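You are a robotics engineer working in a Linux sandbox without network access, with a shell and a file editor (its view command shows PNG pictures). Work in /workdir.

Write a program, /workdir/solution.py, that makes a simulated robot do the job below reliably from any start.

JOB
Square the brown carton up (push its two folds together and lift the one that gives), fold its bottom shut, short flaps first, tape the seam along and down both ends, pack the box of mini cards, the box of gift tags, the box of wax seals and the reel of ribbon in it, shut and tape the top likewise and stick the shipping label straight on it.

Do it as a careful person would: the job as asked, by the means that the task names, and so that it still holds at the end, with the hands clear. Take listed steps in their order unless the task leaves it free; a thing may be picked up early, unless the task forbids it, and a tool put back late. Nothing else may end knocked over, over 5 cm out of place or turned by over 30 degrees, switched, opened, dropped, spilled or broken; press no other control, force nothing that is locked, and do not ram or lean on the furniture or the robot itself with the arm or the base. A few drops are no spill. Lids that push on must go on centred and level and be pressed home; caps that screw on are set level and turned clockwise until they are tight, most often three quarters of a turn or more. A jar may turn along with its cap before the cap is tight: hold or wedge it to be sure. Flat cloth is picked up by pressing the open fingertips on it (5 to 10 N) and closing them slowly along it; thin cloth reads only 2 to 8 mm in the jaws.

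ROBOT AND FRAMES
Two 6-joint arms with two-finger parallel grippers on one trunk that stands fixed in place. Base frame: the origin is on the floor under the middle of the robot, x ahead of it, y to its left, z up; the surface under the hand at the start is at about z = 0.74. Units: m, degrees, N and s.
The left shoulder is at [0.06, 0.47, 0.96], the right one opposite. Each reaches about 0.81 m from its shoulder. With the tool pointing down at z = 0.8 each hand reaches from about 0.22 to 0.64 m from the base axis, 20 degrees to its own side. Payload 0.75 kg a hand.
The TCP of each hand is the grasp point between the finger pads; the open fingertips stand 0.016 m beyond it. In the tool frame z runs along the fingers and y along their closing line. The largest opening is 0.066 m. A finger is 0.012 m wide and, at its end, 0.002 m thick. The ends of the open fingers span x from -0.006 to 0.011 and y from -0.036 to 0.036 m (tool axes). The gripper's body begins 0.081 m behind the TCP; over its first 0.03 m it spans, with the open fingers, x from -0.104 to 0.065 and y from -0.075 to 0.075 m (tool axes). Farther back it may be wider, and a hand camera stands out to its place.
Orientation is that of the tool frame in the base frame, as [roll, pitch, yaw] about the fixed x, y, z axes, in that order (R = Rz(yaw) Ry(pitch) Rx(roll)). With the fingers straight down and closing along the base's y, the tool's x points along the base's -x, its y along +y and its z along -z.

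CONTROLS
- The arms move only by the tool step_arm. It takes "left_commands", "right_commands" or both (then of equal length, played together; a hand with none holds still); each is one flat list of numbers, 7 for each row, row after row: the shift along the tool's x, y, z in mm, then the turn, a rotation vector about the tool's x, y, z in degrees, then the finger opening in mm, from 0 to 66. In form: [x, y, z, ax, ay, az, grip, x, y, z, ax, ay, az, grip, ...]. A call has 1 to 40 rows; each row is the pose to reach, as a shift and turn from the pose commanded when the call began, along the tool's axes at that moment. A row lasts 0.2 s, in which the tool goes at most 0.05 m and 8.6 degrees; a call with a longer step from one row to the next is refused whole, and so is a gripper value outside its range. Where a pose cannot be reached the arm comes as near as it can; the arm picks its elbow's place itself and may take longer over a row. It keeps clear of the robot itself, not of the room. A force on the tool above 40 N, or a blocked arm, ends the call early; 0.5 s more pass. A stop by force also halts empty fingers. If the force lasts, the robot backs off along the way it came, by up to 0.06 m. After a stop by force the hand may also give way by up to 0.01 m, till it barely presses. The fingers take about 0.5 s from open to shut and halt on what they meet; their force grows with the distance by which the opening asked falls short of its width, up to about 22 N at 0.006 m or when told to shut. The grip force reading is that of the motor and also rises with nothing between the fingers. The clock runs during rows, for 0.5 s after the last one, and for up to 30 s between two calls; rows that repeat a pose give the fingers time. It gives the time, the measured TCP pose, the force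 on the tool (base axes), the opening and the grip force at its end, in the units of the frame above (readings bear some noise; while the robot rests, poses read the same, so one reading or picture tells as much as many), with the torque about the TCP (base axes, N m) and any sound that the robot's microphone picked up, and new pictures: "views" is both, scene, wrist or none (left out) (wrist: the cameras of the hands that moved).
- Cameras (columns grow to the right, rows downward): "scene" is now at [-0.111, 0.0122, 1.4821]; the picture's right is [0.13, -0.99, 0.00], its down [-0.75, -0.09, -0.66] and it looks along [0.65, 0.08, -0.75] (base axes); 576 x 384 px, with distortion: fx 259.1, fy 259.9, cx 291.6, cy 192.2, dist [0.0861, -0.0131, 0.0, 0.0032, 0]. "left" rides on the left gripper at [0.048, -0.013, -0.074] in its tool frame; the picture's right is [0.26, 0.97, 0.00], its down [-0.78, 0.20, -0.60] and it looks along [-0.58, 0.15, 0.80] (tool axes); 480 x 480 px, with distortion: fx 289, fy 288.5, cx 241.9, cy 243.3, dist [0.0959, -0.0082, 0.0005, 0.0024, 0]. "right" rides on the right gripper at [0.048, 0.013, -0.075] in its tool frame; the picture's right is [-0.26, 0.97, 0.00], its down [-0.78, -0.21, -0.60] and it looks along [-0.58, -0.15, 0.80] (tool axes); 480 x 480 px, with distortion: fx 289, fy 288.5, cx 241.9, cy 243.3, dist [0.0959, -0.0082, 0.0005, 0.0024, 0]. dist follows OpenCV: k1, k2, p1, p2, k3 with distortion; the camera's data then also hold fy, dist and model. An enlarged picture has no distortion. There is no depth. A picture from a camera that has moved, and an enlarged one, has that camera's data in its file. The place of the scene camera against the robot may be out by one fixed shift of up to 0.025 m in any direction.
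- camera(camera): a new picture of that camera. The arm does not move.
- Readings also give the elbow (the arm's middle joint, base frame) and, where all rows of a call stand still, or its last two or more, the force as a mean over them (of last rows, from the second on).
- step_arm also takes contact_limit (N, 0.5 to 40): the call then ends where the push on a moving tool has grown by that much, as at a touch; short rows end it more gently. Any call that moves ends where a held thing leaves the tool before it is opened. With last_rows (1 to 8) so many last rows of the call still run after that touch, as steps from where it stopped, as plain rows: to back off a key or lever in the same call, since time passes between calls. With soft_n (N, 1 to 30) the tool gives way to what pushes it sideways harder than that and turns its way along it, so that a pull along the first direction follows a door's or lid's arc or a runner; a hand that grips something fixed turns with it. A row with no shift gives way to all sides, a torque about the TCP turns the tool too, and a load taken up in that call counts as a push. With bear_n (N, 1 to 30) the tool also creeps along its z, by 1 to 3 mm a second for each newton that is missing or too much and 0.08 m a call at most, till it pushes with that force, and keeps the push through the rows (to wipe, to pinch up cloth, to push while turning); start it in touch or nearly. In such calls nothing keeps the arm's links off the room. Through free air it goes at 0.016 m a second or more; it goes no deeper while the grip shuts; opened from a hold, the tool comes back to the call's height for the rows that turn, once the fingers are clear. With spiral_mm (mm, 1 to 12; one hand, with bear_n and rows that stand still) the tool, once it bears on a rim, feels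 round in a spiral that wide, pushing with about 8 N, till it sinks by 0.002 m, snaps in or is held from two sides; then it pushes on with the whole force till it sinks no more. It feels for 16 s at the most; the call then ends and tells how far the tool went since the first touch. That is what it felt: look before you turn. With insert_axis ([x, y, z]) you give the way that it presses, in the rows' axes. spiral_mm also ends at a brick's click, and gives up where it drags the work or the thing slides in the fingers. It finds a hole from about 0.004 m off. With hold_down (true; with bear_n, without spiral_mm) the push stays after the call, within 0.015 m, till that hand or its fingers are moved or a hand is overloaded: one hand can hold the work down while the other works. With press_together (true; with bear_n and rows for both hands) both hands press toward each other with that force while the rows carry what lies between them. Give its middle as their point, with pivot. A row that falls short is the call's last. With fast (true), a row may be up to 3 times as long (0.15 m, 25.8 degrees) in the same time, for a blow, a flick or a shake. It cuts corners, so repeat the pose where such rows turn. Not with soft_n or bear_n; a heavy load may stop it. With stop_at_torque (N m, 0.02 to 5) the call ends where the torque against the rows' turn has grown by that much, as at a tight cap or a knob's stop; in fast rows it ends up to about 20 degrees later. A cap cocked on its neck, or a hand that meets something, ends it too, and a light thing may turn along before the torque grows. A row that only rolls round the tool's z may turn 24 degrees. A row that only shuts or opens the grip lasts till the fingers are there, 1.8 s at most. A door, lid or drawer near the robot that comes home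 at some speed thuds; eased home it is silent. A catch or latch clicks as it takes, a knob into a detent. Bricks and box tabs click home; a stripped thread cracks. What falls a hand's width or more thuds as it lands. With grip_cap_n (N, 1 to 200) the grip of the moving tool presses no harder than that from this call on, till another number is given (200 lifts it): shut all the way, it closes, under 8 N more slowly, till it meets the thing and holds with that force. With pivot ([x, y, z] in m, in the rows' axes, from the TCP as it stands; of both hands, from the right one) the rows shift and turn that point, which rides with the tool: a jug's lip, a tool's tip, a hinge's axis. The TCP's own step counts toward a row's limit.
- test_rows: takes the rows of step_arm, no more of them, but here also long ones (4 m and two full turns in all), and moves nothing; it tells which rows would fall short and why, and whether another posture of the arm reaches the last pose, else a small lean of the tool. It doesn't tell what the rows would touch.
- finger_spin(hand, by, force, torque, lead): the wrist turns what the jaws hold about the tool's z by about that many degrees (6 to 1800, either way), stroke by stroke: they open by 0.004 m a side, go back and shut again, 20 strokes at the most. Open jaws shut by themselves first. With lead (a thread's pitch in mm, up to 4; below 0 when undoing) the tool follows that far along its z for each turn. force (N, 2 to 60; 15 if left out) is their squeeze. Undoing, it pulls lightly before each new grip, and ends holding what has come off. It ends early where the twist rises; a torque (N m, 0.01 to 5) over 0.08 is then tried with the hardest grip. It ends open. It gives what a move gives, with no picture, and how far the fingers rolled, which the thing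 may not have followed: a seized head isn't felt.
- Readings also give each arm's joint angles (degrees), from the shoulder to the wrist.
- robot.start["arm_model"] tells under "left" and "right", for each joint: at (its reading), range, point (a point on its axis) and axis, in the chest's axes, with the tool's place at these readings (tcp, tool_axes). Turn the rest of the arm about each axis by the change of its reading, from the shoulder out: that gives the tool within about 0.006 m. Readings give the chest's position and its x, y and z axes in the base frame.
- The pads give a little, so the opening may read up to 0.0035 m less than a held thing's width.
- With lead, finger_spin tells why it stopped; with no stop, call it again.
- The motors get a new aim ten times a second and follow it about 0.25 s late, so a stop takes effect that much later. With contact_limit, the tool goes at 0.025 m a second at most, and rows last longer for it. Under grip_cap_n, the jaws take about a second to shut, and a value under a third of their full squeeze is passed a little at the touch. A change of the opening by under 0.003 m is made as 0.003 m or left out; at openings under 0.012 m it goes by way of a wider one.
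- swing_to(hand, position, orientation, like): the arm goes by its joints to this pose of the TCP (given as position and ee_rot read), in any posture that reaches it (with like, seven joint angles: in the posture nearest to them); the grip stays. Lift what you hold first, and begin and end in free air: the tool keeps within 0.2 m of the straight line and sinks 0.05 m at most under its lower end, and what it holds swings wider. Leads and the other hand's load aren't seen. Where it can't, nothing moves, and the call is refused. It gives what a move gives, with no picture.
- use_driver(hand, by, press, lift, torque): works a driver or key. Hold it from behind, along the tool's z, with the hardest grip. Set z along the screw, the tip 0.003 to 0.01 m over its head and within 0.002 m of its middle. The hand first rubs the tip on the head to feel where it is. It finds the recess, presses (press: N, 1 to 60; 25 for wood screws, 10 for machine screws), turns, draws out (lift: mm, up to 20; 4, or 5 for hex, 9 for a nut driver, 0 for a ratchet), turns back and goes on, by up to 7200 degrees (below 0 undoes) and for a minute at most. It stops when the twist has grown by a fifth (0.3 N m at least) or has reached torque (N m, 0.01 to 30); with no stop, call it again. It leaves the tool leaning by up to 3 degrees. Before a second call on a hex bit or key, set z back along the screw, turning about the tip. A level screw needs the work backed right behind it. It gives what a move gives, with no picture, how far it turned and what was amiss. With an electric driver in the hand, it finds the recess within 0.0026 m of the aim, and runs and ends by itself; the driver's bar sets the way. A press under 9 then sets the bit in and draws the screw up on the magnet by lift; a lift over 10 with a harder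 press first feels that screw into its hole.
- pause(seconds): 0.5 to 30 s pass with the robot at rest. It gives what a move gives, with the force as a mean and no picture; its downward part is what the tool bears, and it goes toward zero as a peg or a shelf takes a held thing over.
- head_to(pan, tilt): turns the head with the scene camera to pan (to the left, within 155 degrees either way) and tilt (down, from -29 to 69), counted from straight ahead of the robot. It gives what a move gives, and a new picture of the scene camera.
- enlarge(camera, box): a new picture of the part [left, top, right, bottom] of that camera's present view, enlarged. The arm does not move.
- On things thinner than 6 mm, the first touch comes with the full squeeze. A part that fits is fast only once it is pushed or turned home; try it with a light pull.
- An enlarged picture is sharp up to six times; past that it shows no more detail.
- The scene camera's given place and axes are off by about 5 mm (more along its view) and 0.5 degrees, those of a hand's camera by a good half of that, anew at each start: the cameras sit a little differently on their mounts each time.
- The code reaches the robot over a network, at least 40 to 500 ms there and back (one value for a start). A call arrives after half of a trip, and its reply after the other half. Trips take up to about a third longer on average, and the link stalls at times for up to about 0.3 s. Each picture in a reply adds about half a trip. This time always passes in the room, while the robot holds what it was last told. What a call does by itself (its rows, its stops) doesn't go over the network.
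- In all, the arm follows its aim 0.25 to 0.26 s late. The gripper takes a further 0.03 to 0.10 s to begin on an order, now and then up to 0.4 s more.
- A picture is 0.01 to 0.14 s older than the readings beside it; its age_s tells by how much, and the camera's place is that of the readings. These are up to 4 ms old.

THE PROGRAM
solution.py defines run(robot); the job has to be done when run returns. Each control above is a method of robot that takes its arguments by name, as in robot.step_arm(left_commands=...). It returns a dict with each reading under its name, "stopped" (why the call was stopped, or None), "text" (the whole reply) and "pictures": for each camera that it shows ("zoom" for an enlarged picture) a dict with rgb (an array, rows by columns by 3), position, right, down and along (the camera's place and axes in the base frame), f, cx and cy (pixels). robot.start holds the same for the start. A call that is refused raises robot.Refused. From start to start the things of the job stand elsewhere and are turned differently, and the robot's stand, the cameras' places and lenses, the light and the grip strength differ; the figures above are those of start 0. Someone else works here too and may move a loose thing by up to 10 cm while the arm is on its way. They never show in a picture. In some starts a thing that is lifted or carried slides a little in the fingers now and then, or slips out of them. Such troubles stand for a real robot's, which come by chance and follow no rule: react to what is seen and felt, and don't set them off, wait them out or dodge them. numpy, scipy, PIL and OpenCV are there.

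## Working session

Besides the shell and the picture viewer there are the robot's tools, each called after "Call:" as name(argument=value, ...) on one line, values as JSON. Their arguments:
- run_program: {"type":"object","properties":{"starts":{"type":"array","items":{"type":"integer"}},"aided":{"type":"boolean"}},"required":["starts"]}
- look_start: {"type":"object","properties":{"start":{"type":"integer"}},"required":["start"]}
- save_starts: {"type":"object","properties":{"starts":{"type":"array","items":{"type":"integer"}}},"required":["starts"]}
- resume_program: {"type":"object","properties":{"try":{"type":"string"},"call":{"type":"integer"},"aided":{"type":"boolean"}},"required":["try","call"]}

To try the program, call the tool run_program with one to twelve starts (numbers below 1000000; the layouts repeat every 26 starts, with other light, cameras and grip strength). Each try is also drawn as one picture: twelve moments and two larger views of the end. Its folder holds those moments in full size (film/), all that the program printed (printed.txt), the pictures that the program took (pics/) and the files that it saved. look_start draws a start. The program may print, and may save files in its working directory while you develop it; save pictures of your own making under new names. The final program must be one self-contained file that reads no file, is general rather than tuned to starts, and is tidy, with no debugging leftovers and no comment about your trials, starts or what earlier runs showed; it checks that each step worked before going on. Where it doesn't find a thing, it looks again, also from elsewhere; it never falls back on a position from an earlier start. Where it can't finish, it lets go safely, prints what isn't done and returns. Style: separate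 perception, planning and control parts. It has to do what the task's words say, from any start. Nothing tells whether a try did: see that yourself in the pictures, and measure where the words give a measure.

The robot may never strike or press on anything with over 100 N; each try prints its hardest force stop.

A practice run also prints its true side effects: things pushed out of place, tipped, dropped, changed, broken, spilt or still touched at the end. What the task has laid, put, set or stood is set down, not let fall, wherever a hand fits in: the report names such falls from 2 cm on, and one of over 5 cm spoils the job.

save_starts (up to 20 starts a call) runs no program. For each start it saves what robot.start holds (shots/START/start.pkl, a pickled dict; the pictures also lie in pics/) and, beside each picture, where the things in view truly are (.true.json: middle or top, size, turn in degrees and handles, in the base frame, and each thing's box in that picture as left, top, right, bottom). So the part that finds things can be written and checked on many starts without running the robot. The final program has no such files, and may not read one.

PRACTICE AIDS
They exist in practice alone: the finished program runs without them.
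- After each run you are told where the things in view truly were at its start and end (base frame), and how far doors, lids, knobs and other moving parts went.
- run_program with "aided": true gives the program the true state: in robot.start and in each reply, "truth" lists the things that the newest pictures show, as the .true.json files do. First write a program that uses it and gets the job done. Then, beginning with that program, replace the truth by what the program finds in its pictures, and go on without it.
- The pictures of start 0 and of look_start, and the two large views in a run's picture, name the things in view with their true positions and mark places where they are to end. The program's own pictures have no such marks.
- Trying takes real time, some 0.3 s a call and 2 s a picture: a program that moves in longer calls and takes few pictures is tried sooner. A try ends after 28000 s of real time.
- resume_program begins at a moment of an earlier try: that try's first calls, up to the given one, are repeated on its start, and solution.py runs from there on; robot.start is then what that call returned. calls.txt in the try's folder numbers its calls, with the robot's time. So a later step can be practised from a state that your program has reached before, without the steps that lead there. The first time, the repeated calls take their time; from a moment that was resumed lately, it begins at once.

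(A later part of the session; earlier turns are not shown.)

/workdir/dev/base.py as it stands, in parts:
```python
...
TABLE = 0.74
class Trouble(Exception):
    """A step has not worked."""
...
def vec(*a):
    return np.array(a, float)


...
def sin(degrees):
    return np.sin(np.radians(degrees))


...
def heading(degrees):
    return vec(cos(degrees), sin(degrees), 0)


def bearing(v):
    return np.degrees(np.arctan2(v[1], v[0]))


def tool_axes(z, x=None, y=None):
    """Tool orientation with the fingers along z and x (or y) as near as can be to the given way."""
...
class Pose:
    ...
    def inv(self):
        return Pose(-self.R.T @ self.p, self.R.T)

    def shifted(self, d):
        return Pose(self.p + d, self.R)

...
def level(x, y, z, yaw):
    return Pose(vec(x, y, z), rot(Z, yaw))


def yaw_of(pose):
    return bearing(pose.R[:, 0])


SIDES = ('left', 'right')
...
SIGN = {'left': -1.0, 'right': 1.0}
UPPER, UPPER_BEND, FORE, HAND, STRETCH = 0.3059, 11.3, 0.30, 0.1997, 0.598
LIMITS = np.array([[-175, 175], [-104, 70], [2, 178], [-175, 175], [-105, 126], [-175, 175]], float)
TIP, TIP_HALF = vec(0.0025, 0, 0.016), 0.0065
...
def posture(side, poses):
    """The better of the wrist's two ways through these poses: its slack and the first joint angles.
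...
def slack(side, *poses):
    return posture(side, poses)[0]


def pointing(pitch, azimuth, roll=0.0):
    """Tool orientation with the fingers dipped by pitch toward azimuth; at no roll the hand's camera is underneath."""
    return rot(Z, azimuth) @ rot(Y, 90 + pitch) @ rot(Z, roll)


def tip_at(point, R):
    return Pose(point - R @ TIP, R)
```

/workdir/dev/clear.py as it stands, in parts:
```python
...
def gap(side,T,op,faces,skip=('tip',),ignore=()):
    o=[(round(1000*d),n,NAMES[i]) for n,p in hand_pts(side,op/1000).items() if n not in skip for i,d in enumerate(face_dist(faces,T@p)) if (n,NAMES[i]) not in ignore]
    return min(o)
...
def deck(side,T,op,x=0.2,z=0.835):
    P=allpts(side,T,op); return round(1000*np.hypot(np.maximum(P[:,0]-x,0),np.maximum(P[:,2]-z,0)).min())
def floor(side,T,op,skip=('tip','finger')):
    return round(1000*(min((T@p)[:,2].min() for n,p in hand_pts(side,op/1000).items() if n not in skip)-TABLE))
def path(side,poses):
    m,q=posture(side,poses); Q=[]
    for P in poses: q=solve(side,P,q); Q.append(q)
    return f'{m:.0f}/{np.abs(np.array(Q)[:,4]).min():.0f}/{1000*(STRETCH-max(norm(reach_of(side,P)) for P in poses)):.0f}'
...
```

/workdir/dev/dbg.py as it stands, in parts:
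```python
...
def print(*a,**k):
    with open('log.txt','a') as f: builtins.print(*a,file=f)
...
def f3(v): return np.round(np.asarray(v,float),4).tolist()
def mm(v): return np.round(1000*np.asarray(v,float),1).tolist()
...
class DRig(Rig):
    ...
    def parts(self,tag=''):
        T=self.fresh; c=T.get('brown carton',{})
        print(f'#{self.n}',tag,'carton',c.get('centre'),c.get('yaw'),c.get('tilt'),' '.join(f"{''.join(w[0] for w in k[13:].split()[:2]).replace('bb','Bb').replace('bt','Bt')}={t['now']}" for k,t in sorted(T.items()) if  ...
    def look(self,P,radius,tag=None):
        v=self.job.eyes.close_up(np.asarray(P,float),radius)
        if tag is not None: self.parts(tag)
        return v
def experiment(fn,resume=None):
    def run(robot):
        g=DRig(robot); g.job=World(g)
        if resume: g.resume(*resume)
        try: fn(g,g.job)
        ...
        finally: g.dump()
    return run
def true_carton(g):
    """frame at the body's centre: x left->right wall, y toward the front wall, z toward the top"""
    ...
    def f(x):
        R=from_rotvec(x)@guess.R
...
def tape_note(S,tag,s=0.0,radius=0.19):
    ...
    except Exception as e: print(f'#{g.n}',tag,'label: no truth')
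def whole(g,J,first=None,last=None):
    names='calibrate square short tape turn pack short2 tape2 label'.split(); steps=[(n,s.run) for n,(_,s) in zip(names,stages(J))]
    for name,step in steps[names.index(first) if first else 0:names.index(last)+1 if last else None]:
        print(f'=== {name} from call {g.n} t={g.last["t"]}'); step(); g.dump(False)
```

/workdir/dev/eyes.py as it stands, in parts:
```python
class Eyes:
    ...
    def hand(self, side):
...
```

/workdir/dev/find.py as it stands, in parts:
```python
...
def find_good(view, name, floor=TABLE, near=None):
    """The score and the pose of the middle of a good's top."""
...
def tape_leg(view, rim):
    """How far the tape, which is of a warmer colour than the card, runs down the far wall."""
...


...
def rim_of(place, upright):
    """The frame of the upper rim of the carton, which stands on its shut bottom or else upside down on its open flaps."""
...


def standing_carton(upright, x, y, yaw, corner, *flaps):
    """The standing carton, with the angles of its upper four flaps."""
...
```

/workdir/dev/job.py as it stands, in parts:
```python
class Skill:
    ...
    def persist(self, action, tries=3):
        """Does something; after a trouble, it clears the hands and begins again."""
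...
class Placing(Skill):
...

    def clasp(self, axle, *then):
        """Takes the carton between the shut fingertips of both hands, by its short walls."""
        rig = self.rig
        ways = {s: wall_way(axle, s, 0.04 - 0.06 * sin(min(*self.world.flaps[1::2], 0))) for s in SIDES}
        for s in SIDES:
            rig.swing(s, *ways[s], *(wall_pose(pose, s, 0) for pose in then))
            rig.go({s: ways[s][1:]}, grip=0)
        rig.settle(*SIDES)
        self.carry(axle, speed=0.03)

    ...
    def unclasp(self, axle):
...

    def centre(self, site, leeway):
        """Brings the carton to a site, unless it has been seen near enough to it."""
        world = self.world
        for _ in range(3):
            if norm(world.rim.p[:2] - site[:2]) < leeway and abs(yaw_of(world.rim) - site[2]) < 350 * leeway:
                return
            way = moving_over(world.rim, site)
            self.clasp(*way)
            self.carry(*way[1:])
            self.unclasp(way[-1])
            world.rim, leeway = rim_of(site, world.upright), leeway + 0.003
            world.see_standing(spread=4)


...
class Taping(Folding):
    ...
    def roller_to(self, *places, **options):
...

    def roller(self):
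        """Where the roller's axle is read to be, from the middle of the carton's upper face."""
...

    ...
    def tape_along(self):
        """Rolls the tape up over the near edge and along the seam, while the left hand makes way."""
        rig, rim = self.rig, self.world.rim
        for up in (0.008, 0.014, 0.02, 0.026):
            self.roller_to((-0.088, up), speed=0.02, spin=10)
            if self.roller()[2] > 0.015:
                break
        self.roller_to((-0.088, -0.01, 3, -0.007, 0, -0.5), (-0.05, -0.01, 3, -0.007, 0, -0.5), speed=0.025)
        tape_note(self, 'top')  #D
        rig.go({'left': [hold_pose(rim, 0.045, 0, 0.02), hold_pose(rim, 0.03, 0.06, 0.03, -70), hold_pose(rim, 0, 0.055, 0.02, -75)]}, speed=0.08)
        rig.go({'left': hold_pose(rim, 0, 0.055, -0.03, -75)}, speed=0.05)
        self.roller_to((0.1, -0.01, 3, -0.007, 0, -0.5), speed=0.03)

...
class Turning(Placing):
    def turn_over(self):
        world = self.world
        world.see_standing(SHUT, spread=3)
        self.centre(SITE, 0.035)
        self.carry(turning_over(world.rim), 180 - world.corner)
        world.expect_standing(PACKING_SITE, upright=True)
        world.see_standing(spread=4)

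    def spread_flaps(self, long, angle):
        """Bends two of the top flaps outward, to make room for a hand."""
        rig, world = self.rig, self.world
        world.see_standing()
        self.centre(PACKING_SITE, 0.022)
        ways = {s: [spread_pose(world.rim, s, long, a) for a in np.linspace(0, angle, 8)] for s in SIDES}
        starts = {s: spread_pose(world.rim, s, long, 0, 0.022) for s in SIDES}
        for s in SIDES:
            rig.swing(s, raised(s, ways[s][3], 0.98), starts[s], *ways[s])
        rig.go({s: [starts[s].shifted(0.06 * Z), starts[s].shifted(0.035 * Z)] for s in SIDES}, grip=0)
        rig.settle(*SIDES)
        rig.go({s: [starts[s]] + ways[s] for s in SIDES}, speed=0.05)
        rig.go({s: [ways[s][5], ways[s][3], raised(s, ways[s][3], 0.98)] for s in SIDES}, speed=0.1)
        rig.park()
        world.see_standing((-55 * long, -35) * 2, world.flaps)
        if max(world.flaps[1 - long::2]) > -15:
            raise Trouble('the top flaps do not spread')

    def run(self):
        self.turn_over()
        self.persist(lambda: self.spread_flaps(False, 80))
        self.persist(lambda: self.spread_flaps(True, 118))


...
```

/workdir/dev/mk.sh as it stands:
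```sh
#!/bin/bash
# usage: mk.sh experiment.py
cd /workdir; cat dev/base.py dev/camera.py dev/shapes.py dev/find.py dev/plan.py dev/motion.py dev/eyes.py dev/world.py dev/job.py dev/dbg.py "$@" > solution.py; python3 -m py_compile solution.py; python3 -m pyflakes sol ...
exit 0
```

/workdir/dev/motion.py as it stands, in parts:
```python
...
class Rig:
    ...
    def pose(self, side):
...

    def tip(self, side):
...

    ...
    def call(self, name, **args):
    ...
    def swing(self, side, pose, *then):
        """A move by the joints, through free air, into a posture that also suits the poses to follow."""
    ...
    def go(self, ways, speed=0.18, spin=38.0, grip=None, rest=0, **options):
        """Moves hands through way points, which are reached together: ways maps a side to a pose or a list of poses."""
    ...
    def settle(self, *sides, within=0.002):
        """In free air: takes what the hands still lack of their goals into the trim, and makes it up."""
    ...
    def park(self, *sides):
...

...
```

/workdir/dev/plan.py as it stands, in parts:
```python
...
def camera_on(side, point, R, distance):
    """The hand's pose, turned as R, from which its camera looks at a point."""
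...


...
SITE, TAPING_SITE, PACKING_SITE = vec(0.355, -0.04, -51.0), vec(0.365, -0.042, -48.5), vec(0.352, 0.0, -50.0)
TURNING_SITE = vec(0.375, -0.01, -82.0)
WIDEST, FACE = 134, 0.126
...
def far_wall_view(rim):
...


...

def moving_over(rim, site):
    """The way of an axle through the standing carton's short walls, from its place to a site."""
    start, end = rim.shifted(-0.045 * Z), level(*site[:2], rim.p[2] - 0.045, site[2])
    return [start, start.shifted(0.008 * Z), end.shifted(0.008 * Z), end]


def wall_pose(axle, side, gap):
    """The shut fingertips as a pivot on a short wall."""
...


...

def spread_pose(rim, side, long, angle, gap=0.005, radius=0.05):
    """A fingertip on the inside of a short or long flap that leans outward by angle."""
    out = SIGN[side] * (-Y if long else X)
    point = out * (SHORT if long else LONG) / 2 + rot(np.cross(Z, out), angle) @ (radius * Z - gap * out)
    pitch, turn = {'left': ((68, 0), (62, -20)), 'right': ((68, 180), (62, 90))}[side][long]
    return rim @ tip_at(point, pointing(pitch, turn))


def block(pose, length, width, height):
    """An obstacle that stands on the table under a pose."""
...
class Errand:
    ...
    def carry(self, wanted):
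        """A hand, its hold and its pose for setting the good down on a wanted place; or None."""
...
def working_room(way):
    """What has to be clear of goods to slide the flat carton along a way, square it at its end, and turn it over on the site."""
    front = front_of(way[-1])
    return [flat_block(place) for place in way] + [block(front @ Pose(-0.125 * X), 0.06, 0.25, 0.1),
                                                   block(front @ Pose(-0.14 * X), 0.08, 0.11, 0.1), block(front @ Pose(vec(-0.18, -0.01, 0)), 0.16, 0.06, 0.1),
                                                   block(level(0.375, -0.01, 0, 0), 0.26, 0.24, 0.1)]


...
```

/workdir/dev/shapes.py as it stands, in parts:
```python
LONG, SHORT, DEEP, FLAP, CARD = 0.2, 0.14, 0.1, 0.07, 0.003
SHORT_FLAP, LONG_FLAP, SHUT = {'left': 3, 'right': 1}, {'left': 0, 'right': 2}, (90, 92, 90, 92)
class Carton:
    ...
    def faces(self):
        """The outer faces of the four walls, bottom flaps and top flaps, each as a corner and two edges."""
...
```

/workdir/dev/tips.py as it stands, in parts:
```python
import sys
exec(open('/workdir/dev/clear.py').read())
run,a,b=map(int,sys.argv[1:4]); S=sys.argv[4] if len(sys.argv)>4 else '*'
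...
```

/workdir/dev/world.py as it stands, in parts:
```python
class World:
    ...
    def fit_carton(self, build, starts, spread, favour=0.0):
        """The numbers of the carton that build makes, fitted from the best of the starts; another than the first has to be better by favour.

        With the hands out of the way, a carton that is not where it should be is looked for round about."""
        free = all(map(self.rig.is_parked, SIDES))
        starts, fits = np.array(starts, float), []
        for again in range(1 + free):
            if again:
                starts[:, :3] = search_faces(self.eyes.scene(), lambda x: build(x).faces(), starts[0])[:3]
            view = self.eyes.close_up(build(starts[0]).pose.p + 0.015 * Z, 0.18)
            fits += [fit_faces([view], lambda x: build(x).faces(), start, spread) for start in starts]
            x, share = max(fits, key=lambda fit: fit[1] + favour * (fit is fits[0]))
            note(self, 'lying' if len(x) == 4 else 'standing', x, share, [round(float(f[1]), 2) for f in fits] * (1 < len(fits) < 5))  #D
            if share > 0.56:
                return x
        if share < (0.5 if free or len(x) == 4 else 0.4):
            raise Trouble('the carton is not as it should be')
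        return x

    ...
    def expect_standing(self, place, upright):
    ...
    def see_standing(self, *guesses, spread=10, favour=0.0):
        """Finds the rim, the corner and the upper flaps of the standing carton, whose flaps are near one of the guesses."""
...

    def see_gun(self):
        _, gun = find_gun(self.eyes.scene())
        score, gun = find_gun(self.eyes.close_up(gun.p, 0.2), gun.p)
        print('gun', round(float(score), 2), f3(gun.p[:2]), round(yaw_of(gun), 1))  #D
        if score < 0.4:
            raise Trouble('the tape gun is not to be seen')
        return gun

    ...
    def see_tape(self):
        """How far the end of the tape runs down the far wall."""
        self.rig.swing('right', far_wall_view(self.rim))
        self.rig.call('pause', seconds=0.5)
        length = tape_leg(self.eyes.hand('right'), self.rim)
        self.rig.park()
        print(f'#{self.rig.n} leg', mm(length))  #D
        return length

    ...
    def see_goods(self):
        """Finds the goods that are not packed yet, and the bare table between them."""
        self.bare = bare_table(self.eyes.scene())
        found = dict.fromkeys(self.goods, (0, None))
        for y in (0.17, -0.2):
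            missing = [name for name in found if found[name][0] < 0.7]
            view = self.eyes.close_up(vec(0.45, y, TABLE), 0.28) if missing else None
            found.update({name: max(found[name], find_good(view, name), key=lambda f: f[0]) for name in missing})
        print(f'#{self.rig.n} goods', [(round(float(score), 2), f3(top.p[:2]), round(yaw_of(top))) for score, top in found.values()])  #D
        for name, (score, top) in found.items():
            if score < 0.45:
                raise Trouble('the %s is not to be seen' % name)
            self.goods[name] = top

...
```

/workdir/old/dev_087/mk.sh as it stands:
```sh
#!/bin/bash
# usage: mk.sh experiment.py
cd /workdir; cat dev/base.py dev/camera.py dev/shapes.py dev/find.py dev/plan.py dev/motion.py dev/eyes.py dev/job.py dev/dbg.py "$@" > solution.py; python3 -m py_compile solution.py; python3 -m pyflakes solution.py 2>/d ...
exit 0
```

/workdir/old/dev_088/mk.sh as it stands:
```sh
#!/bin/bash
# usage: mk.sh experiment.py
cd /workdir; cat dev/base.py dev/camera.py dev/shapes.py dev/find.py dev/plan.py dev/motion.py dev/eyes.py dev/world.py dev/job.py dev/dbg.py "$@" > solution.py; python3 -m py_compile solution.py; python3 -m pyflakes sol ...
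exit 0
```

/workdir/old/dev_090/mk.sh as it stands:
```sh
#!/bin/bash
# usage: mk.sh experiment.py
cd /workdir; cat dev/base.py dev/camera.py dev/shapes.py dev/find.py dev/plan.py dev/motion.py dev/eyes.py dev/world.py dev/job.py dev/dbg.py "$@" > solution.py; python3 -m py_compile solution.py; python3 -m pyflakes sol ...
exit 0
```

```bash
cd /workdir
cat > /tmp/wp.py <<'E'
exec(open('/workdir/dev/clear.py').read())
print(LIMITS.tolist(),STRETCH,HAND)
def wp(A,s,gap,pitch,off):
    n=-SIGN[s]*A.R[:,0]
    R=tool_axes(pointing(pitch,bearing(n)-off)[:,2],x=n)
    return tip_at(A@(SIGN[s]*(LONG/2+CARD+gap)*X)-TIP_HALF*R[:,0],R)
for s in SIDES:
  for site in ((0.365,-0.042,-48.5),(0.352,0,-50),(0.375,-0.01,-82),(0.33,0.03,-45),(0.41,-0.06,-35)):
    for up in (False,True):
      rim=rim_of(site,up); A=rim.shifted(-0.04*Z); C=standing_carton(up,*site,90,*((0,0,0,0) if up else SHUT))
      o=f'{s[0]} {site} {int(up)}'
      for pitch,off in ((35,0),(45,0),(40,15),(35,28),(45,-15)):
        T=wp(A,s,0,pitch,off); m,q=posture(s,[T]); o+=f' | {m:.0f} q{q[3:].round().astype(int).tolist()} d{deck(s,T,0)} g{gap(s,T,0,C.faces())[0]} f{floor(s,T,0)}'
      print(o.replace(', ',','))
E
python3 /tmp/wp.py
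```

```text
[[-175.0, 175.0], [-104.0, 70.0], [2.0, 178.0], [-175.0, 175.0], [-105.0, 126.0], [-175.0, 175.0]] 0.598 0.1997
l (0.365,-0.042,-48.5) 0 | 40 q[-135,24,-30] d9 g23 f104 | 55 q[-90,13,-77] d36 g19 f131 | 26 q[-10,-11,-149] d24 g20 f118 | 51 q[-49,-24,-104] d22 g20 f116 | 52 q[-75,28,-97] d36 g18 f131
l (0.365,-0.042,-48.5) 1 | 26 q[-149,33,-15] d0 g23 f36 | 44 q[-131,18,-34] d0 g19 f64 | 21 q[-5,-23,-154] d0 g20 f50 | 41 q[-35,-33,-120] d0 g20 f49 | 42 q[83,-27,107] d0 g18 f64
l (0.352,0,-50) 0 | 27 q[-148,26,-20] d9 g23 f104 | 46 q[69,-12,123] d36 g19 f131 | 34 q[-22,-15,-141] d23 g20 f118 | 43 q[-52,-29,-106] d21 g20 f116 | 50 q[-85,25,-89] d36 g18 f131
l (0.352,0,-50) 1 | 17 q[-158,38,-8] d0 g23 f36 | 27 q[-148,21,-19] d0 g19 f64 | 23 q[-12,-29,-152] d0 g20 f50 | 43 q[-38,-39,-123] d0 g20 f49 | 47 q[69,-27,121] d0 g18 f64
l (0.375,-0.01,-82) 0 | 43 q[-81,-37,-132] d98 g23 f104 | 53 q[75,30,74] d110 g19 f131 | 48 q[73,46,84] d122 g20 f118 | 42 q[69,60,98] d128 g20 f116 | 55 q[89,16,53] d91 g18 f131
l (0.375,-0.01,-82) 1 | 39 q[113,40,30] d71 g23 f36 | 43 q[-86,-29,-129] d75 g19 f64 | 38 q[83,44,70] d94 g20 f50 | 32 q[74,57,88] d120 g20 f49 | 45 q[125,20,16] d59 g18 f64
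l (0.33,0.03,-45) 0 | 35 q[-131,32,-27] d9 g23 f104 | 41 q[78,-19,122] d36 g19 f131 | 11 q[10,-17,-164] d23 g20 f118 | 34 q[-33,-28,-119] d21 g20 f116 | 45 q[-81,32,-83] d36 g18 f131
l (0.33,0.03,-45) 1 | 30 q[-145,43,-10] d0 g23 f36 | 39 q[-134,26,-23] d0 g19 f64 | 16 q[5,-33,-159] d0 g20 f50 | 34 q[-22,-43,-131] d0 g20 f49 | 44 q[77,-33,123] d0 g18 f64
l (0.41,-0.06,-35) 0 | 45 q[80,-30,125] d9 g23 f104 | 46 q[-68,26,-87] d36 g19 f131 | 49 q[-110,13,-36] d24 g20 f118 | 45 q[-9,-15,-130] d22 g20 f116 | 43 q[-61,41,-102] d36 g18 f131
l (0.41,-0.06,-35) 1 | 35 q[-115,33,-37] d0 g23 f36 | 37 q[-89,24,-64] d0 g19 f64 | 35 q[-140,19,-5] d0 g20 f50 | 38 q[-5,-25,-134] d0 g20 f49 | 34 q[-72,37,-88] d0 g18 f64
r (0.365,-0.042,-48.5) 0 | 21 q[51,90,60] d234 g23 f104 | 25 q[43,85,63] d234 g19 f131 | 31 q[53,73,42] d220 g20 f118 | 35 q[65,63,18] d199 g20 f116 | 17 q[39,99,80] d235 g18 f131
r (0.365,-0.042,-48.5) 1 | 14 q[51,85,54] d225 g23 f36 | 18 q[44,79,58] d219 g19 f64 | 23 q[56,68,35] d201 g20 f50 | 27 q[70,60,10] d189 g20 f49 | 11 q[38,93,75] d232 g18 f64
r (0.352,0,-50) 0 | 21 q[54,85,63] d220 g23 f104 | 25 q[45,81,68] d220 g19 f131 | 31 q[55,68,45] d203 g20 f118 | 35 q[68,58,21] d182 g20 f116 | 16 q[41,96,85] d220 g18 f131
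r (0.352,0,-50) 1 | 14 q[54,81,57] d208 g23 f36 | 18 q[46,76,62] d202 g19 f64 | 23 q[58,64,38] d184 g20 f50 | 27 q[74,55,11] d171 g20 f49 | 10 q[40,91,80] d217 g18 f64
r (0.375,-0.01,-82) 0 | 43 q[75,54,55] d144 g23 f104 | 46 q[61,49,70] d152 g19 f131 | 50 q[81,38,39] d131 g20 f118 | 52 q[111,31,1] d109 g20 f116 | 41 q[53,62,87] d175 g18 f131
r (0.375,-0.01,-82) 1 | 34 q[82,52,43] d128 g23 f36 | 37 q[69,45,58] d128 g19 f64 | 40 q[95,37,22] d105 g20 f50 | 40 q[126,36,-17] d84 g20 f49 | 33 q[57,57,78] d146 g18 f64
r (0.33,0.03,-45) 0 | 17 q[53,88,66] d205 g23 f104 | 20 q[44,85,70] d205 g19 f131 | 27 q[54,71,48] d198 g20 f118 | 32 q[66,59,24] d177 g20 f116 | 9 q[41,102,89] d205 g18 f131
r (0.33,0.03,-45) 1 | 9 q[53,84,61] d201 g23 f36 | 14 q[45,79,65] d195 g19 f64 | 20 q[57,66,41] d178 g20 f50 | 24 q[71,56,15] d166 g20 f49 | 3 q[40,96,84] d201 g18 f64
r (0.41,-0.06,-35) 0 | -72 q[48,111,64] d295 g23 f104 | -52 q[40,108,65] d295 g19 f131 | 8 q[47,98,49] d295 g20 f118 | 17 q[55,84,27] d285 g20 f116 | -113 q[35,115,74] d295 g18 f131
r (0.41,-0.06,-35) 1 | -73 q[47,107,60] d293 g23 f36 | -47 q[39,103,61] d293 g19 f64 | 2 q[47,93,44] d288 g20 f50 | 10 q[56,80,21] d278 g20 f49 | -108 q[33,111,71] d293 g18 f64
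```

```bash
cd /workdir; cat > exp/t4.py <<'E'
def rollnote(g,tag,P):
    g.look(P,0.2)
    try:
        C,w=true_carton(g); lat=np.cross(Z,heading(yaw_of(C)))
        print(f'#{g.n}',tag,'centre',mm(C.p),'yaw',round(yaw_of(C),1),'roll',round(np.degrees(np.arctan2(C.R[:,2]@lat,C.R[2,2])),1),'dip',round(np.degrees(np.arcsin(C.R[2,0])),1),
          'tips',*[mm(C.inv()@(g.pose(s)@TIP)) for s in SIDES],'n',*[(g.pose(s).R.T@(-SIGN[s]*C.R[:,0])).round(2).tolist() for s in SIDES])
        return C
    except Exception as e: g.parts(tag)
def wp(A,s,gap,pitch,off,roll=0):
    R=pointing(pitch,yaw_of(A)+2.8+90+90*SIGN[s]-off,roll); n=-SIGN[s]*A.R[:,0]
    return tip_at(A@(SIGN[s]*(LONG/2+CARD+gap+TIP_HALF*abs(R[:,0]@n))*X),R)
def main(g,J):
    T=Turning(J); J.see_standing(SHUT,spread=3)
    way=moving_over(J.rim,vec(0.375,-0.01,-80)); T.clasp(*way); T.carry(*way[1:]); T.unclasp(way[-1]); J.rim=rim_of(vec(0.36,-0.01,-77),False); J.see_standing(SHUT,spread=3)
    A=level(*J.rim.p[:2],TABLE+0.125,yaw_of(J.rim))
    for s in SIDES: g.swing(s,wp(A,s,0.04,33,20).shifted(0.1*Z),wp(A,s,0,33,36),wp(A,s,0,25,20)); g.go({s:wp(A,s,0.02,33,20)},grip=0)
    for o in ((33,36,0),(22,36,0),(12,36,0),(33,36,37),(33,36,-37),(12,25,0),(25,25,-45),(25,25,45),(30,10,90),(30,10,0)):
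        g.go({s:wp(A,s,0.014,*o) for s in SIDES}); g.settle(*SIDES)
        g.go({s:wp(A,s,-0.012,*o) for s in SIDES},speed=0.04)
        g.go({s:wp(A.shifted(0.035*Z),s,-0.012,*o) for s in SIDES},speed=0.04); rollnote(g,f'{o} up',A.p)
        g.go({s:wp(A,s,-0.012,*o) for s in SIDES},speed=0.04)
        g.go({s:wp(A,s,0.014,*o) for s in SIDES},speed=0.05); C=rollnote(g,'   out',A.p)
        if C is not None: A=level(*(C.p[:2]+0.0),A.p[2],yaw_of(C)-2)
run=experiment(main,('090_start46',265))
E
dev/mk.sh exp/t4.py
```

```text
(no output)
```

Call:
resume_program(try="090_start46", call=265, aided=true)

```text
start 46: the program ran to its end; ended at 610 s after 99 calls; force stops 0; side effects: none; picture: runs/094_start46/film.png
truly, at the start (base frame, m): box of mini cards middle [0.401, 0.218, 0.757], turned -89.0 degrees; brown carton inside top [0.347, -0.015, 0.813], turned -103.0 degrees; box of gift tags middle [0.34, 0.316, 0.754], turned 3.0 degrees; box of wax seals middle [0.491, 0.308, 0.755], turned -117.0 degrees; reel of ribbon middle [0.549, 0.165, 0.754], turned -145.0 degrees; shipping label middle [0.712, -0.267, 0.815], turned -77.0 degrees; brown carton back wall middle [0.358, -0.162, 0.75], turned to 178.0 degrees (shut 90.0, open 0.0); brown carton left wall middle [0.397, 0.004, 0.747], turned to 2.0 degrees (shut 90.0, open 0.0); brown carton back bottom flap middle [0.275, -0.142, 0.75], turned to 0.0 degrees (shut 90.0, open 0.0); brown carton front bottom flap middle [0.307, -0.006, 0.741], turned to 0.0 degrees (shut 90.0, open 0.0); brown carton left bottom flap middle [0.318, 0.023, 0.747], turned to 0.0 degrees (shut 90.0, open 0.0); pack of tissue paper middle [0.535, 0.45, 0.748], turned 2.0 degrees; brown carton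 back top flap middle [0.441, -0.181, 0.75], turned to 0.0 degrees (shut 90.0, open 0.0); brown carton front top flap middle [0.474, -0.045, 0.741], turned to 0.0 degrees (shut 90.0, open 0.0); brown carton left top flap middle [0.477, -0.015, 0.747], turned to 0.0 degrees (shut 90.0, open 0.0); blue tape gun middle [0.475, -0.349, 0.769], turned 27.0 degrees
truly, at the end (base frame, m): brown carton middle [0.301, -0.038, 0.86], turned -57.0 degrees; box of mini cards middle [0.29, 0.434, 0.757], turned -90.0 degrees; brown carton inside top [0.362, 0.001, 0.905], turned -57.0 degrees; box of gift tags middle [0.34, 0.316, 0.754], turned 3.0 degrees; box of wax seals middle [0.491, 0.308, 0.755], turned -117.0 degrees; reel of ribbon middle [0.549, 0.165, 0.754], turned -145.0 degrees; shipping label middle [0.712, -0.267, 0.815], turned -77.0 degrees; brown carton right wall middle [0.418, -0.088, 0.86], turned to 87.2 degrees (shut 90.0, open 0.0); brown carton left wall middle [0.309, 0.084, 0.86], turned to 87.2 degrees (shut 90.0, open 0.0); brown carton right bottom flap middle [0.4, -0.057, 0.907], turned to 89.8 degrees (shut 90.0, open 0.0); brown carton left bottom flap middle [0.326, 0.053, 0.907], turned to 89.8 degrees (shut 90.0, open 0.0); brown carton left top flap middle [0.309, 0.084, 0.778], turned to -0.0 degrees (shut 90.0, open 0.0); brown carton right top flap middle [0.418, -0.088, 0.778], turned to 0.1 degrees (shut 90.0, open 0.0); brown carton back bottom flap middle [0.395, 0.015, 0.91], turned to 90.0 degrees (shut 90.0, open 0.0); brown carton front bottom flap middle [0.331, -0.019, 0.91], turned to 90.1 degrees (shut 90.0, open 0.0); brown carton back wall middle [0.425, 0.034, 0.86], turned to 92.8 degrees (shut 90.0, open 0.0)
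truly, parts that move: brown carton back wall turns from 90 (shut) to 0 (open) degrees: 178 at the start, 92.7 to 178 on the way, 92.8 at the end; brown carton left wall turns from 90 (shut) to 0 (open) degrees: 2 at the start, 2 to 87.3 on the way, 87.2 at the end; brown carton back bottom flap turns from 90 (shut) to 0 (open) degrees: 0 at the start, 0 to 90.4 on the way, 90 at the end; brown carton front bottom flap turns from 90 (shut) to 0 (open) degrees: 0 at the start, 0 to 90.2 on the way, 90.1 at the end; brown carton left bottom flap turns from 90 (shut) to 0 (open) degrees: 0 at the start, 0 to 90.2 on the way, 89.8 at the end; brown carton back top flap turns from 90 (shut) to 0 (open) degrees: 0 at the start, 0 to 0 on the way, 0 at the end; brown carton front top flap turns from 90 (shut) to 0 (open) degrees: 0 at the start, -0.4 to 0 on the way, -0.3 at the end; brown carton left top flap turns from 90 (shut) to 0 (open) degrees: 0 at the start, 0 to 0 on the way, -0 at the end
```

```bash
cd /workdir; grep -v "  out" runs/094_start46/log.txt | cut -c1-220
```

```text
#266 standing [0.3571, -0.0406] [-47.4, 92.9, 90.1, 92.0, 89.9, 92.0] 0.67  TRUE 0.3555 -0.0397 -47.0 87.3 fb=90.2 rb=90.4
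#280 standing [0.3579, -0.0144] [-77.1, 93.0, 89.9, 92.0, 90.1, 92.0] 0.63  TRUE 0.3571 -0.0142 -76.1 87.2 fb=90.2 lb=90.0 rb=90.2
#290 (33, 36, 0) up centre [362.3, -16.5, 890.0] yaw -73.2 roll 180.0 dip 0.0 tips [-105.1, -8.0, -0.1] [105.5, 1.6, -5.1] n [-0.45, 0.61, 0.65] [-0.43, 0.63, 0.64]
#298 (22, 36, 0) up centre [360.1, -19.2, 891.5] yaw -69.6 roll 179.7 dip 0.7 tips [-103.4, -10.7, -4.2] [105.3, 0.6, -5.1] n [-0.31, 0.63, 0.72] [-0.26, 0.67, 0.69]
#305 (12, 36, 0) up centre [360.1, -21.3, 890.4] yaw -67.0 roll 179.7 dip 0.8 tips [-103.1, -5.3, -6.4] [104.4, 2.4, -6.6] n [-0.18, 0.63, 0.75] [-0.13, 0.68, 0.73]
#313 (33, 36, 37) up centre [360.8, -22.5, 889.7] yaw -66.5 roll 179.5 dip 0.2 tips [-102.3, -3.5, -1.6] [103.1, 4.3, -4.9] n [0.02, 0.76, 0.65] [0.04, 0.77, 0.63]
#320 (33, 36, -37) up centre [364.6, -4.4, 860.0] yaw -61.9 roll 180.0 dip 0.0 tips [-106.3, -1.1, -33.1] [106.0, 5.8, -36.1] n [-0.71, 0.21, 0.67] [-0.73, 0.23, 0.64]
#328 (12, 25, 0) up centre [369.7, -4.6, 890.6] yaw -58.5 roll 179.6 dip 1.6 tips [-103.0, -4.4, -5.8] [104.0, 3.5, -5.4] n [-0.22, 0.47, 0.85] [-0.14, 0.51, 0.85]
#336 (25, 25, -45) up centre [365.7, -5.6, 860.0] yaw -58.5 roll 180.0 dip 0.0 tips [-104.1, -5.6, -32.9] [106.2, -0.4, -37.2] n [-0.59, 0.03, 0.8] [-0.61, 0.05, 0.79]
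#344 (25, 25, 45) up centre [367.1, -8.9, 894.6] yaw -56.0 roll 179.5 dip 0.3 tips [-102.5, -7.1, 1.5] [103.4, 1.2, -0.9] n [0.05, 0.6, 0.8] [0.07, 0.62, 0.78]
#351 (30, 10, 90) up centre [368.7, -7.6, 893.0] yaw -58.5 roll 180.0 dip 0.0 tips [-103.4, 2.3, 1.9] [103.5, -0.6, -0.9] n [0.13, 0.51, 0.85] [0.16, 0.52, 0.84]
#361 (30, 10, 0) up centre [366.9, -7.3, 860.0] yaw -57.3 roll 180.0 dip 0.0 tips [-105.4, -5.8, -29.1] [104.5, 3.3, -38.0] n [-0.52, 0.19, 0.83] [-0.5, 0.23, 0.84]
wall 208 s, sim 610.0 calls 364
```

```bash
cd /workdir
cat > /tmp/wp.py <<'E'
exec(open('/workdir/dev/clear.py').read())
def wp(A,s,gap,pitch,off,roll=0):
    R=pointing(pitch,yaw_of(A)+90+90*SIGN[s]-off,roll); n=-SIGN[s]*A.R[:,0]
    return tip_at(A@(SIGN[s]*(LONG/2+CARD+gap+TIP_HALF*abs(R[:,0]@n))*X),R)
for s in SIDES:
  for site in ((0.365,-0.042,-48.5),(0.352,0,-50),(0.375,-0.01,-82),(0.33,0.03,-45),(0.41,-0.06,-35)):
    for up in (True,):
      rim=rim_of(site,up); A=rim.shifted(-0.03*Z); C=standing_carton(up,*site,90,*((0,0,0,0) if up else SHUT))
      o=f'{s[0]} {site}'
      for a in ((28,32,20),(33,36,20),(33,30,30),(33,24,40)):
        T=wp(A,s,0,*a); m,q=posture(s,[T]); o+=f' | {m:.0f} q{q[3:].round().astype(int).tolist()} d{deck(s,T,0)},{deck(s,wp(A,s,0.03,*a),0)} g{gap(s,T,0,C.faces())[0]} f{floor(s,T,0)}'
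      print(o.replace(', ',','))
for a in ((28,32,20),(33,36,20),(33,30,30),(33,24,40)): print((wp(A,'left',0,*a).R.T@A.R[:,0]).round(2))
for site in ((0.375,-0.01,-82),(0.37,0,-90),(0.36,-0.01,-75),(0.36,0.02,-90),(0.34,-0.03,-80)):
  for off in (0,10):
   o=f'{site} {off}'
   for s in SIDES:
    A=level(*site[:2],TABLE+0.0885,site[2]); P=[wp(A.shifted(0.06*Z*(abs(r)<85)),s,0,10,off,r*SIGN[s]) for r in range(-90,91,15)]
    o+=f' | {path(s,P)} f{floor(s,P[0],0)} d{deck(s,P[0],0)} q{posture(s,P)[1].round().tolist()} rail {f3((P[0]@vec(0,0,-0.092))[:2])}'
   print(o)
E
python3 /tmp/wp.py
```

```text
l (0.365,-0.042,-48.5) | 40 q[-41,-43,-3] d10,0 g15 f61 | 42 q[-54,-36,7] d19,1 g12 f71 | 43 q[-41,-34,-9] d10,0 g14 f72 | 43 q[-27,-33,-26] d2,0 g16 f68
l (0.352,0,-50) | 43 q[-45,-48,-5] d2,0 g15 f61 | 45 q[-57,-41,3] d11,0 g12 f71 | 44 q[-44,-40,-12] d3,0 g14 f72 | 42 q[-31,-38,-27] d0,0 g16 f68
l (0.375,-0.01,-82) | 30 q[-105,-66,23] d126,121 g15 f61 | 30 q[-113,-65,28] d133,129 g12 f71 | 33 q[-108,-61,17] d124,120 g14 f72 | 35 q[-101,-56,5] d117,113 g16 f68
l (0.33,0.03,-45) | 34 q[-31,-52,-13] d0,0 g15 f61 | 36 q[-41,-43,-6] d0,0 g12 f71 | 34 q[-29,-42,-21] d0,0 g14 f72 | 33 q[-15,-42,-35] d0,0 g16 f68
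l (0.41,-0.06,-35) | 38 q[-15,-35,-12] d16,0 g15 f61 | 39 q[-29,-27,-2] d25,1 g12 f71 | 39 q[-12,-26,-22] d18,0 g14 f72 | 39 q[5,-26,-43] d11,0 g16 f68
r (0.365,-0.042,-48.5) | 29 q[80,61,-114] d171,191 g15 f69 | 32 q[79,54,-110] d165,185 g12 f79 | 30 q[73,59,-98] d177,196 g14 f74 | 27 q[68,65,-87] d190,209 g16 f68
r (0.352,0,-50) | 29 q[85,57,-113] d154,173 g15 f69 | 32 q[84,50,-109] d148,167 g12 f79 | 30 q[77,55,-97] d160,179 g14 f74 | 27 q[72,60,-85] d173,192 g16 f68
r (0.375,-0.01,-82) | 41 q[-40,-43,36] d81,85 g15 f69 | 44 q[-36,-34,37] d84,87 g12 f79 | 43 q[-49,-36,54] d98,102 g14 f74 | 42 q[-61,-39,70] d107,111 g16 f68
r (0.33,0.03,-45) | 26 q[82,57,-110] d147,168 g15 f69 | 29 q[81,51,-105] d141,162 g12 f79 | 27 q[75,56,-93] d153,173 g14 f74 | 24 q[70,61,-82] d166,186 g16 f68
r (0.41,-0.06,-35) | 13 q[64,79,-100] d256,281 g15 f69 | 17 q[62,72,-98] d248,273 g12 f79 | 14 q[59,78,-87] d259,283 g14 f74 | 9 q[56,85,-76] d270,294 g16 f68
[-0.19  0.63  0.75]
[-0.21  0.7   0.68]
[-0.16  0.67  0.73]
[-0.12  0.63  0.77]
(0.375, -0.01, -82) 0 | 31/65/264 f31 d29 q[32.0, 39.0, 125.0, -53.0, -70.0, -77.0] rail [0.3434, 0.197] | 26/74/196 f31 d95 q[22.0, 44.0, 109.0, -82.0, -75.0, -63.0] rail [0.4017, -0.2177]
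(0.375, -0.01, -82) 10 | 29/69/234 f31 d51 q[28.0, 41.0, 119.0, -68.0, -72.0, -71.0] rail [0.3617, 0.1995] | 28/68/230 f31 d71 q[24.0, 41.0, 118.0, -69.0, -71.0, -70.0] rail [0.3833, -0.2193]
(0.37, 0, -90) 0 | 29/69/237 f31 d56 q[27.0, 41.0, 119.0, -68.0, -72.0, -71.0] rail [0.3675, 0.2094] | 29/69/237 f31 d56 q[27.0, 41.0, 119.0, -68.0, -72.0, -71.0] rail [0.3675, -0.2094]
(0.37, 0, -90) 10 | 26/74/204 f31 d81 q[24.0, 43.0, 111.0, -81.0, -75.0, -65.0] rail [0.386, 0.2093] | 31/65/268 f31 d35 q[30.0, 39.0, 126.0, -53.0, -71.0, -78.0] rail [0.3491, -0.2084]
(0.36, -0.01, -75) 0 | 32/64/301 f31 d0 q[39.0, 37.0, 133.0, -37.0, -72.0, -84.0] rail [0.3034, 0.1916] | 23/78/173 f31 d111 q[22.0, 46.0, 103.0, -89.0, -78.0, -59.0] rail [0.4118, -0.2129]
(0.36, -0.01, -75) 10 | 31/66/277 f31 d8 q[34.0, 38.0, 128.0, -54.0, -72.0, -79.0] rail [0.3213, 0.1963] | 27/72/208 f31 d85 q[23.0, 43.0, 112.0, -77.0, -73.0, -66.0] rail [0.3937, -0.2168]
(0.36, 0.02, -90) 0 | 30/70/254 f31 d46 q[24.0, 40.0, 123.0, -69.0, -73.0, -74.0] rail [0.3575, 0.2294] | 29/67/236 f31 d46 q[30.0, 41.0, 119.0, -64.0, -70.0, -72.0] rail [0.3575, -0.1894]
(0.36, 0.02, -90) 10 | 28/75/220 f31 d71 q[22.0, 42.0, 115.0, -83.0, -76.0, -67.0] rail [0.376, 0.2293] | 31/63/266 f31 d25 q[34.0, 39.0, 126.0, -49.0, -70.0, -78.0] rail [0.3391, -0.1884]
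(0.34, -0.03, -80) 0 | 32/64/288 f31 d0 q[40.0, 38.0, 130.0, -42.0, -71.0, -82.0] rail [0.3012, 0.1757] | 28/76/225 f31 d69 q[21.0, 42.0, 116.0, -83.0, -77.0, -68.0] rail [0.3739, -0.2366]
(0.34, -0.03, -80) 10 | 31/66/262 f31 d8 q[35.0, 39.0, 125.0, -58.0, -71.0, -76.0] rail [0.3194, 0.1789] | 30/71/259 f31 d44 q[23.0, 39.0, 124.0, -71.0, -74.0, -74.0] rail [0.3556, -0.2389]
```

```bash
cd /workdir; python3 - <<'E'
import sys; sys.path.insert(0,'dev'); from ed import *
s=open(P).read()
a=s.index('def moving_over'); b=s.index('def spread_pose')
s=s[:a]+'''def wall_pose(axle, side, gap, pitch, aslant, roll):
    """The shut fingertips on a short wall, at an axle through the carton. They only grip if they meet it head on or sideways."""
    R = pointing(pitch, yaw_of(axle) + 90 + 90 * SIGN[side] - aslant, roll)
    return tip_at(axle @ (SIGN[side] * (LONG / 2 + CARD + gap + TIP_HALF * abs(R[:, 0] @ axle.R[:, 0])) * X), R)


def wall_ways(side, steps, wide):
    """A hand's ways down to a short wall from so wide of it, with the carton through steps of an axle and angles, and up again."""
    come, leave = ([wall_pose(axle, side, gap, *angles).shifted(up * Z) for gap, up in ((wide, 0.12), (wide - 0.01, 0.04), (0.016, 0))]
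                   for axle, *angles in (steps[0], steps[-1]))
    return come, [wall_pose(axle, side, -0.012, *angles) for axle, *angles in steps], leave[::-1]


def moving_over(rim, site):
    """Each hand's steps that take the standing carton from its place to a site."""
    start, end = rim.shifted(-0.028 * Z), level(*site[:2], rim.p[2] - 0.028, site[2])
    return dict.fromkeys(SIDES, [(axle, 33, 36, 14) for axle in (start, start.shifted(0.014 * Z), end.shifted(0.014 * Z), end.shifted(0.002 * Z))])


def turning_over(rim):
    """Each hand's steps that roll the carton from upside down to upright."""
    steps = [(0.093, -90), *((0.155, roll) for roll in range(-90, 91, 15)), (0.105, 90), (0.084, 90)]
    return {s: [(level(*rim.p[:2], TABLE + height, yaw_of(rim)), 10, 0, roll * SIGN[s]) for height, roll in steps] for s in SIDES}


'''+s[b:]
s=s.replace("TURNING_SITE = vec(0.375, -0.01, -82.0)","TURNING_SITE = vec(0.37, -0.005, -88.0)")
s=s.replace("""block(level(0.375, -0.01, 0, 0), 0.26, 0.24, 0.1)]""","""block(level(*TURNING_SITE[:2], 0, 0), 0.22, 0.24, 0.1),
                                                   block(level(0.36, 0.215, 0, 0), 0.06, 0.05, 0.1)]""")
s=s.replace('''def spread_pose(rim''','''def over_view(side, point):
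    """The hand whose camera looks at a point of the table from the arm's own side."""
    return camera_on(side, point, pointing(82, 70 * SIGN[side]), 0.38)


def spread_pose(rim''')
open(P,'w').write(s)
s=open(J).read()
a=s.index('    def clasp(self'); b=s.index('    def centre(self')
s=s[:a]+'''    def carry(self, steps):
        """Takes the carton between the shut fingertips of both hands, moves it through their steps and lets go."""
        rig = self.rig
        wide, come, ways, leave = 0.04 - 0.06 * sin(min(*self.world.flaps[1::2], 0)), {}, {}, {}
        for s in SIDES:
            come[s], ways[s], leave[s] = wall_ways(s, steps[s], wide)
            if slack(s, *come[s][1:], *ways[s]) < 0:
                raise Trouble('the carton is out of reach')
        for s in SIDES:
            rig.swing(s, *come[s], *ways[s])
            rig.go({s: come[s][1:]}, grip=0)
        rig.settle(*SIDES)
        rig.go({s: ways[s][0] for s in SIDES}, speed=0.03)
        rig.go({s: ways[s][1:-1] for s in SIDES}, speed=0.07, spin=28)
        carry_note(self.world, 'carried')  #D
        rig.go({s: ways[s][-1] for s in SIDES}, speed=0.04)
        carry_note(self.world, 'down')  #D
        rig.go({s: leave[s][0] for s in SIDES}, speed=0.04)
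        rig.go({s: leave[s][1:] for s in SIDES})
        rig.park()

'''+s[b:]
s=s.replace('''            way = moving_over(world.rim, site)
            self.clasp(*way)
            self.carry(*way[1:])
            self.unclasp(way[-1])
''','''            self.carry(moving_over(world.rim, site))
''')
a=s.index('    def turn_over(self'); b=s.index('    def spread_flaps(self')
s=s[:a]+'''    def turn_over(self):
        world = self.world
        world.see_which_way_up()
        if not world.upright:
            self.centre(TURNING_SITE, 0.014)
            self.carry(turning_over(world.rim))
            world.upright = True
            world.see_which_way_up()
        if not world.upright:
            raise Trouble('the carton has not turned over')

'''+s[b:]
s=s.replace("        self.turn_over()\n","        self.persist(self.turn_over)\n")
s=s.replace("spread_pose(world.rim, s, long, 0, 0.022)","spread_pose(world.rim, s, long, 0, 0.022 if long else 0.034)")
a=s.index("        for up in (0.008, 0.014, 0.02, 0.026):"); b=s.index("        tape_note(self, 'top')")
s=s[:a]+'''        for up in (0.021, 0.028, 0.035, None):
            if up is None:
                raise Trouble('the tape gun does not get over the edge')
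            self.roller_to((-0.088, 0.008), (-0.088, up), speed=0.02, spin=10, rest=1)
            self.roller_to((-0.084, up), (-0.082, -0.01, 3, -0.007, 0, -0.5), speed=0.025)
            if self.roller()[2] > 0:
                break
        self.roller_to((-0.05, -0.01, 3, -0.007, 0, -0.5), speed=0.025)
'''+s[b:]
open(J,'w').write(s)
s=open(W).read()
s=s.replace("(0.5 if free or len(x) == 4 else 0.4)","(0.5 if free or len(x) == 4 else 0.3)")
s=s.replace('''    def see_gun(self):''','''    def see_which_way_up(self):
        """Finds the carton, with its bottom shut and its top open, standing as it is thought to or else the other way up."""
        place, first = (*self.rim.p[:2], yaw_of(self.rim)), self.upright
        for upright in (first, not first):
            with contextlib.suppress(Trouble):
                self.expect_standing(place, upright)
                return self.see_standing(np.zeros(4) if upright else SHUT, spread=4)
        self.expect_standing(place, first)
        raise Trouble('the carton does not stand')

    def see_from_hand(self, side, pose):
        self.rig.swing(side, pose)
        self.rig.call('pause', seconds=0.5)
        view = self.eyes.hand(side)
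        self.rig.park(side)
        return view

    def see_gun(self):''')
s=s.replace('''        self.rig.swing('right', far_wall_view(self.rim))
        self.rig.call('pause', seconds=0.5)
        length = tape_leg(self.eyes.hand('right'), self.rim)
        self.rig.park()
''','''        length = tape_leg(self.see_from_hand('right', far_wall_view(self.rim)), self.rim)
''')
s=s.replace('''        print(f'#{self.rig.n} goods',''','''        for side, spot in (('left', vec(0.54, 0.08, TABLE)), ('right', vec(0.54, -0.06, TABLE)), ('left', vec(0.35, 0.2, TABLE))):
            missing = [name for name in found if found[name][0] < 0.55]
            view = self.see_from_hand(side, over_view(side, spot)) if missing else None
            found.update({name: max(found[name], find_good(view, name, near=spot), key=lambda f: f[0]) for name in missing})
        print(f'#{self.rig.n} goods',''')
open(W,'w').write(s)
s=open(D).read()
s=s.replace("def whole(",'''def carry_note(J,tag):
    g=J.rig; g.look((g.tip('left')+g.tip('right'))/2,0.2)
    try:
        C,w=true_carton(g); lat=np.cross(Z,heading(yaw_of(C)))
        print(f'#{g.n}',tag,'centre',mm(C.p),'yaw',round(yaw_of(C),1),'roll',round(np.degrees(np.arctan2(C.R[:,2]@lat,C.R[2,2])),1),'dip',round(np.degrees(np.arcsin(C.R[2,0])),1),'tips',*[mm(C.inv()@g.tip(s)) for s in SIDES])
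    except Exception as e: g.parts(tag)
def whole(''')
open(D,'w').write(s)
E
cat > /tmp/ov.py <<'E'
exec(open('/workdir/dev/clear.py').read())
C=standing_carton(True,*PACKING_SITE,90,-55,-30,-55,-30)
for side, spot in (('left', vec(0.54, 0.08, TABLE)), ('right', vec(0.54, -0.06, TABLE)), ('left', vec(0.35, 0.2, TABLE))):
    T=over_view(side,spot); print(side,f3(T.p),slack(side,T),gap(side,T,66,C.faces(),()),deck(side,T,66))
for name,steps in (('turn',turning_over(rim_of(TURNING_SITE,False))),('toturn',moving_over(rim_of(TAPING_SITE,False),TURNING_SITE)),('topack',moving_over(rim_of(TURNING_SITE,True),PACKING_SITE)),('totape',moving_over(rim_of(PACKING_SITE,True),TAPING_SITE))):
    for s in SIDES:
        c,w,l=wall_ways(s,steps[s],0.04); print(name,s,path(s,c+w+l),min(deck(s,T,0) for T in c+w+l),min(floor(s,T,0) for T in c+w+l))
E
python3 /tmp/ov.py; sed -n 1,48p dev/tidy_test.py
```

```text
left [0.4292, 0.2556, 0.9439] 57.649736563183964 (91, 'tip', 'topF') 215
right [0.4292, -0.2356, 0.9439] 55.929703332236485 (74, 'tip', 'topR') 215
left [0.2392, 0.3756, 0.9439] 37.0435434442158 (213, 'd405', 'topL') 92
turn left 28/66/237 47 27
turn right 27/69/223 64 27
toturn left 25/29/125 63 141
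toturn right 36/16/127 98 146
topack left 23/34/129 1 73
topack right 32/17/150 62 79
totape left 39/29/250 0 73
totape right 32/49/146 141 79
exec(open('/workdir/dev/maps.py').read().split("if __name__")[0])
import time
from multiprocessing import Pool
def sim(s):
    T=LAY[s]; im=base(s); o=[]
    goods={n:level(t[0],t[1],TABLE+GOODS[n][0][2],t[2]) for n,t in zip(GOODS,T['goods'])}
    tools=tool_blocks(level(T['G'][0],T['G'][1],0,T['G'][2]),level(T['L'][0],T['L'][1],0,T['L'][2]+90))
    t=layout(s).get('pack of tissue paper'); tis=block(level(*t['centre'],t['yaw']) if t else level(0.5,{0:.41,6:.46,7:.51,16:.47}.get(s,max(0.38,max(g[1] for g in T['goods'])+0.12)),0,0),0.26,0.13,0.016)
    place=vec(*T['C'])
    if s==11: place[2]=wrap(place[2]+180)
    def bare_for(extra):
        B=[tis]+extra+[good_block(n,t) for n,t in goods.items()]+tools
        return lambda P: np.minimum(np.minimum(gaps(P,B),P[:,0]-(0.285 if s==9 else 0.235)),(tis[0].p[1]+0.065)-P[:,1])
    def do(n,r,col):
        kind,m=r
        new=m[2]@grasp(*m[1]).inv() if kind=='carry' else goods[n].shifted(m[1][-1].p-m[1][0].p)
        o.append(f"{kind}-{n.split()[-1]}-{m[0][0]}{m[1][1] if kind=='carry' else ''}")
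        cv2.line(im,px(goods[n].p),px(new.p),col); goods[n]=new; rect(im,new,*GOODS[n][0][:2],col)
    t0=time.time(); left=set()
    for k in range(14):
        way,moved=plan_squaring(place,goods,tools)
        hard=[n for n in goods if n not in moved and n not in left and not packing_grasp(n,goods[n],tools+[DECK])]; r=None
        for n in sorted(moved,key=lambda n:-goods[n].p[1])+hard:
            blocks=[DECK,flat_block(place)]+tools+[good_block(m,t) for m,t in goods.items() if m!=n]
            r=Errand(n,goods[n],blocks,working_room(way),bare_for([flat_block(place)])).plan()
            if r: break
            left.add(n)
        if r: do(n,r,(0,160,0))
        elif moved: o.append('STUCK'+str(moved)); break
        elif len(way)>1:
            w=plan_slide(way); n=len(w['left']) if w['left'] and w['right'] else 0
            if not n: o.append('NOSLIDE'); break
            place=way[n-1].copy(); place[2]=wrap(place[2]); o.append(f'slide{np.round(place,2).tolist()}')
        else: break
    rect(im,level(place[0],place[1],0,place[2]),0.34,0.24,(0,160,0),1)
    o.append('|'); carton=open_carton_blocks(level(0.352,0,0,-50))
    for n in list(GOODS):
        for k in range(4):
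            blocks=[DECK]+tools+[good_block(m,t) for m,t in goods.items() if m!=n]
            r=packing_grasp(n,goods[n],blocks)
            if r: o.append(f'{r[0][0]}{r[1][1]}'); goods.pop(n); break
            r=Errand(n,goods[n],blocks+carton,carton,bare_for(carton)).plan()
            if not r: o.append('STUCK '+n); goods.pop(n); break
            do(n,r,(0,190,190))
    return f'{s} {time.time()-t0:.0f}s '+' '.join(o),im
R=Pool(2).map(sim,[int(a) for a in sys.argv[1:]] or range(26),1)
for r in R: print(r[0])
sheet([r[1] for r in R],5)
```

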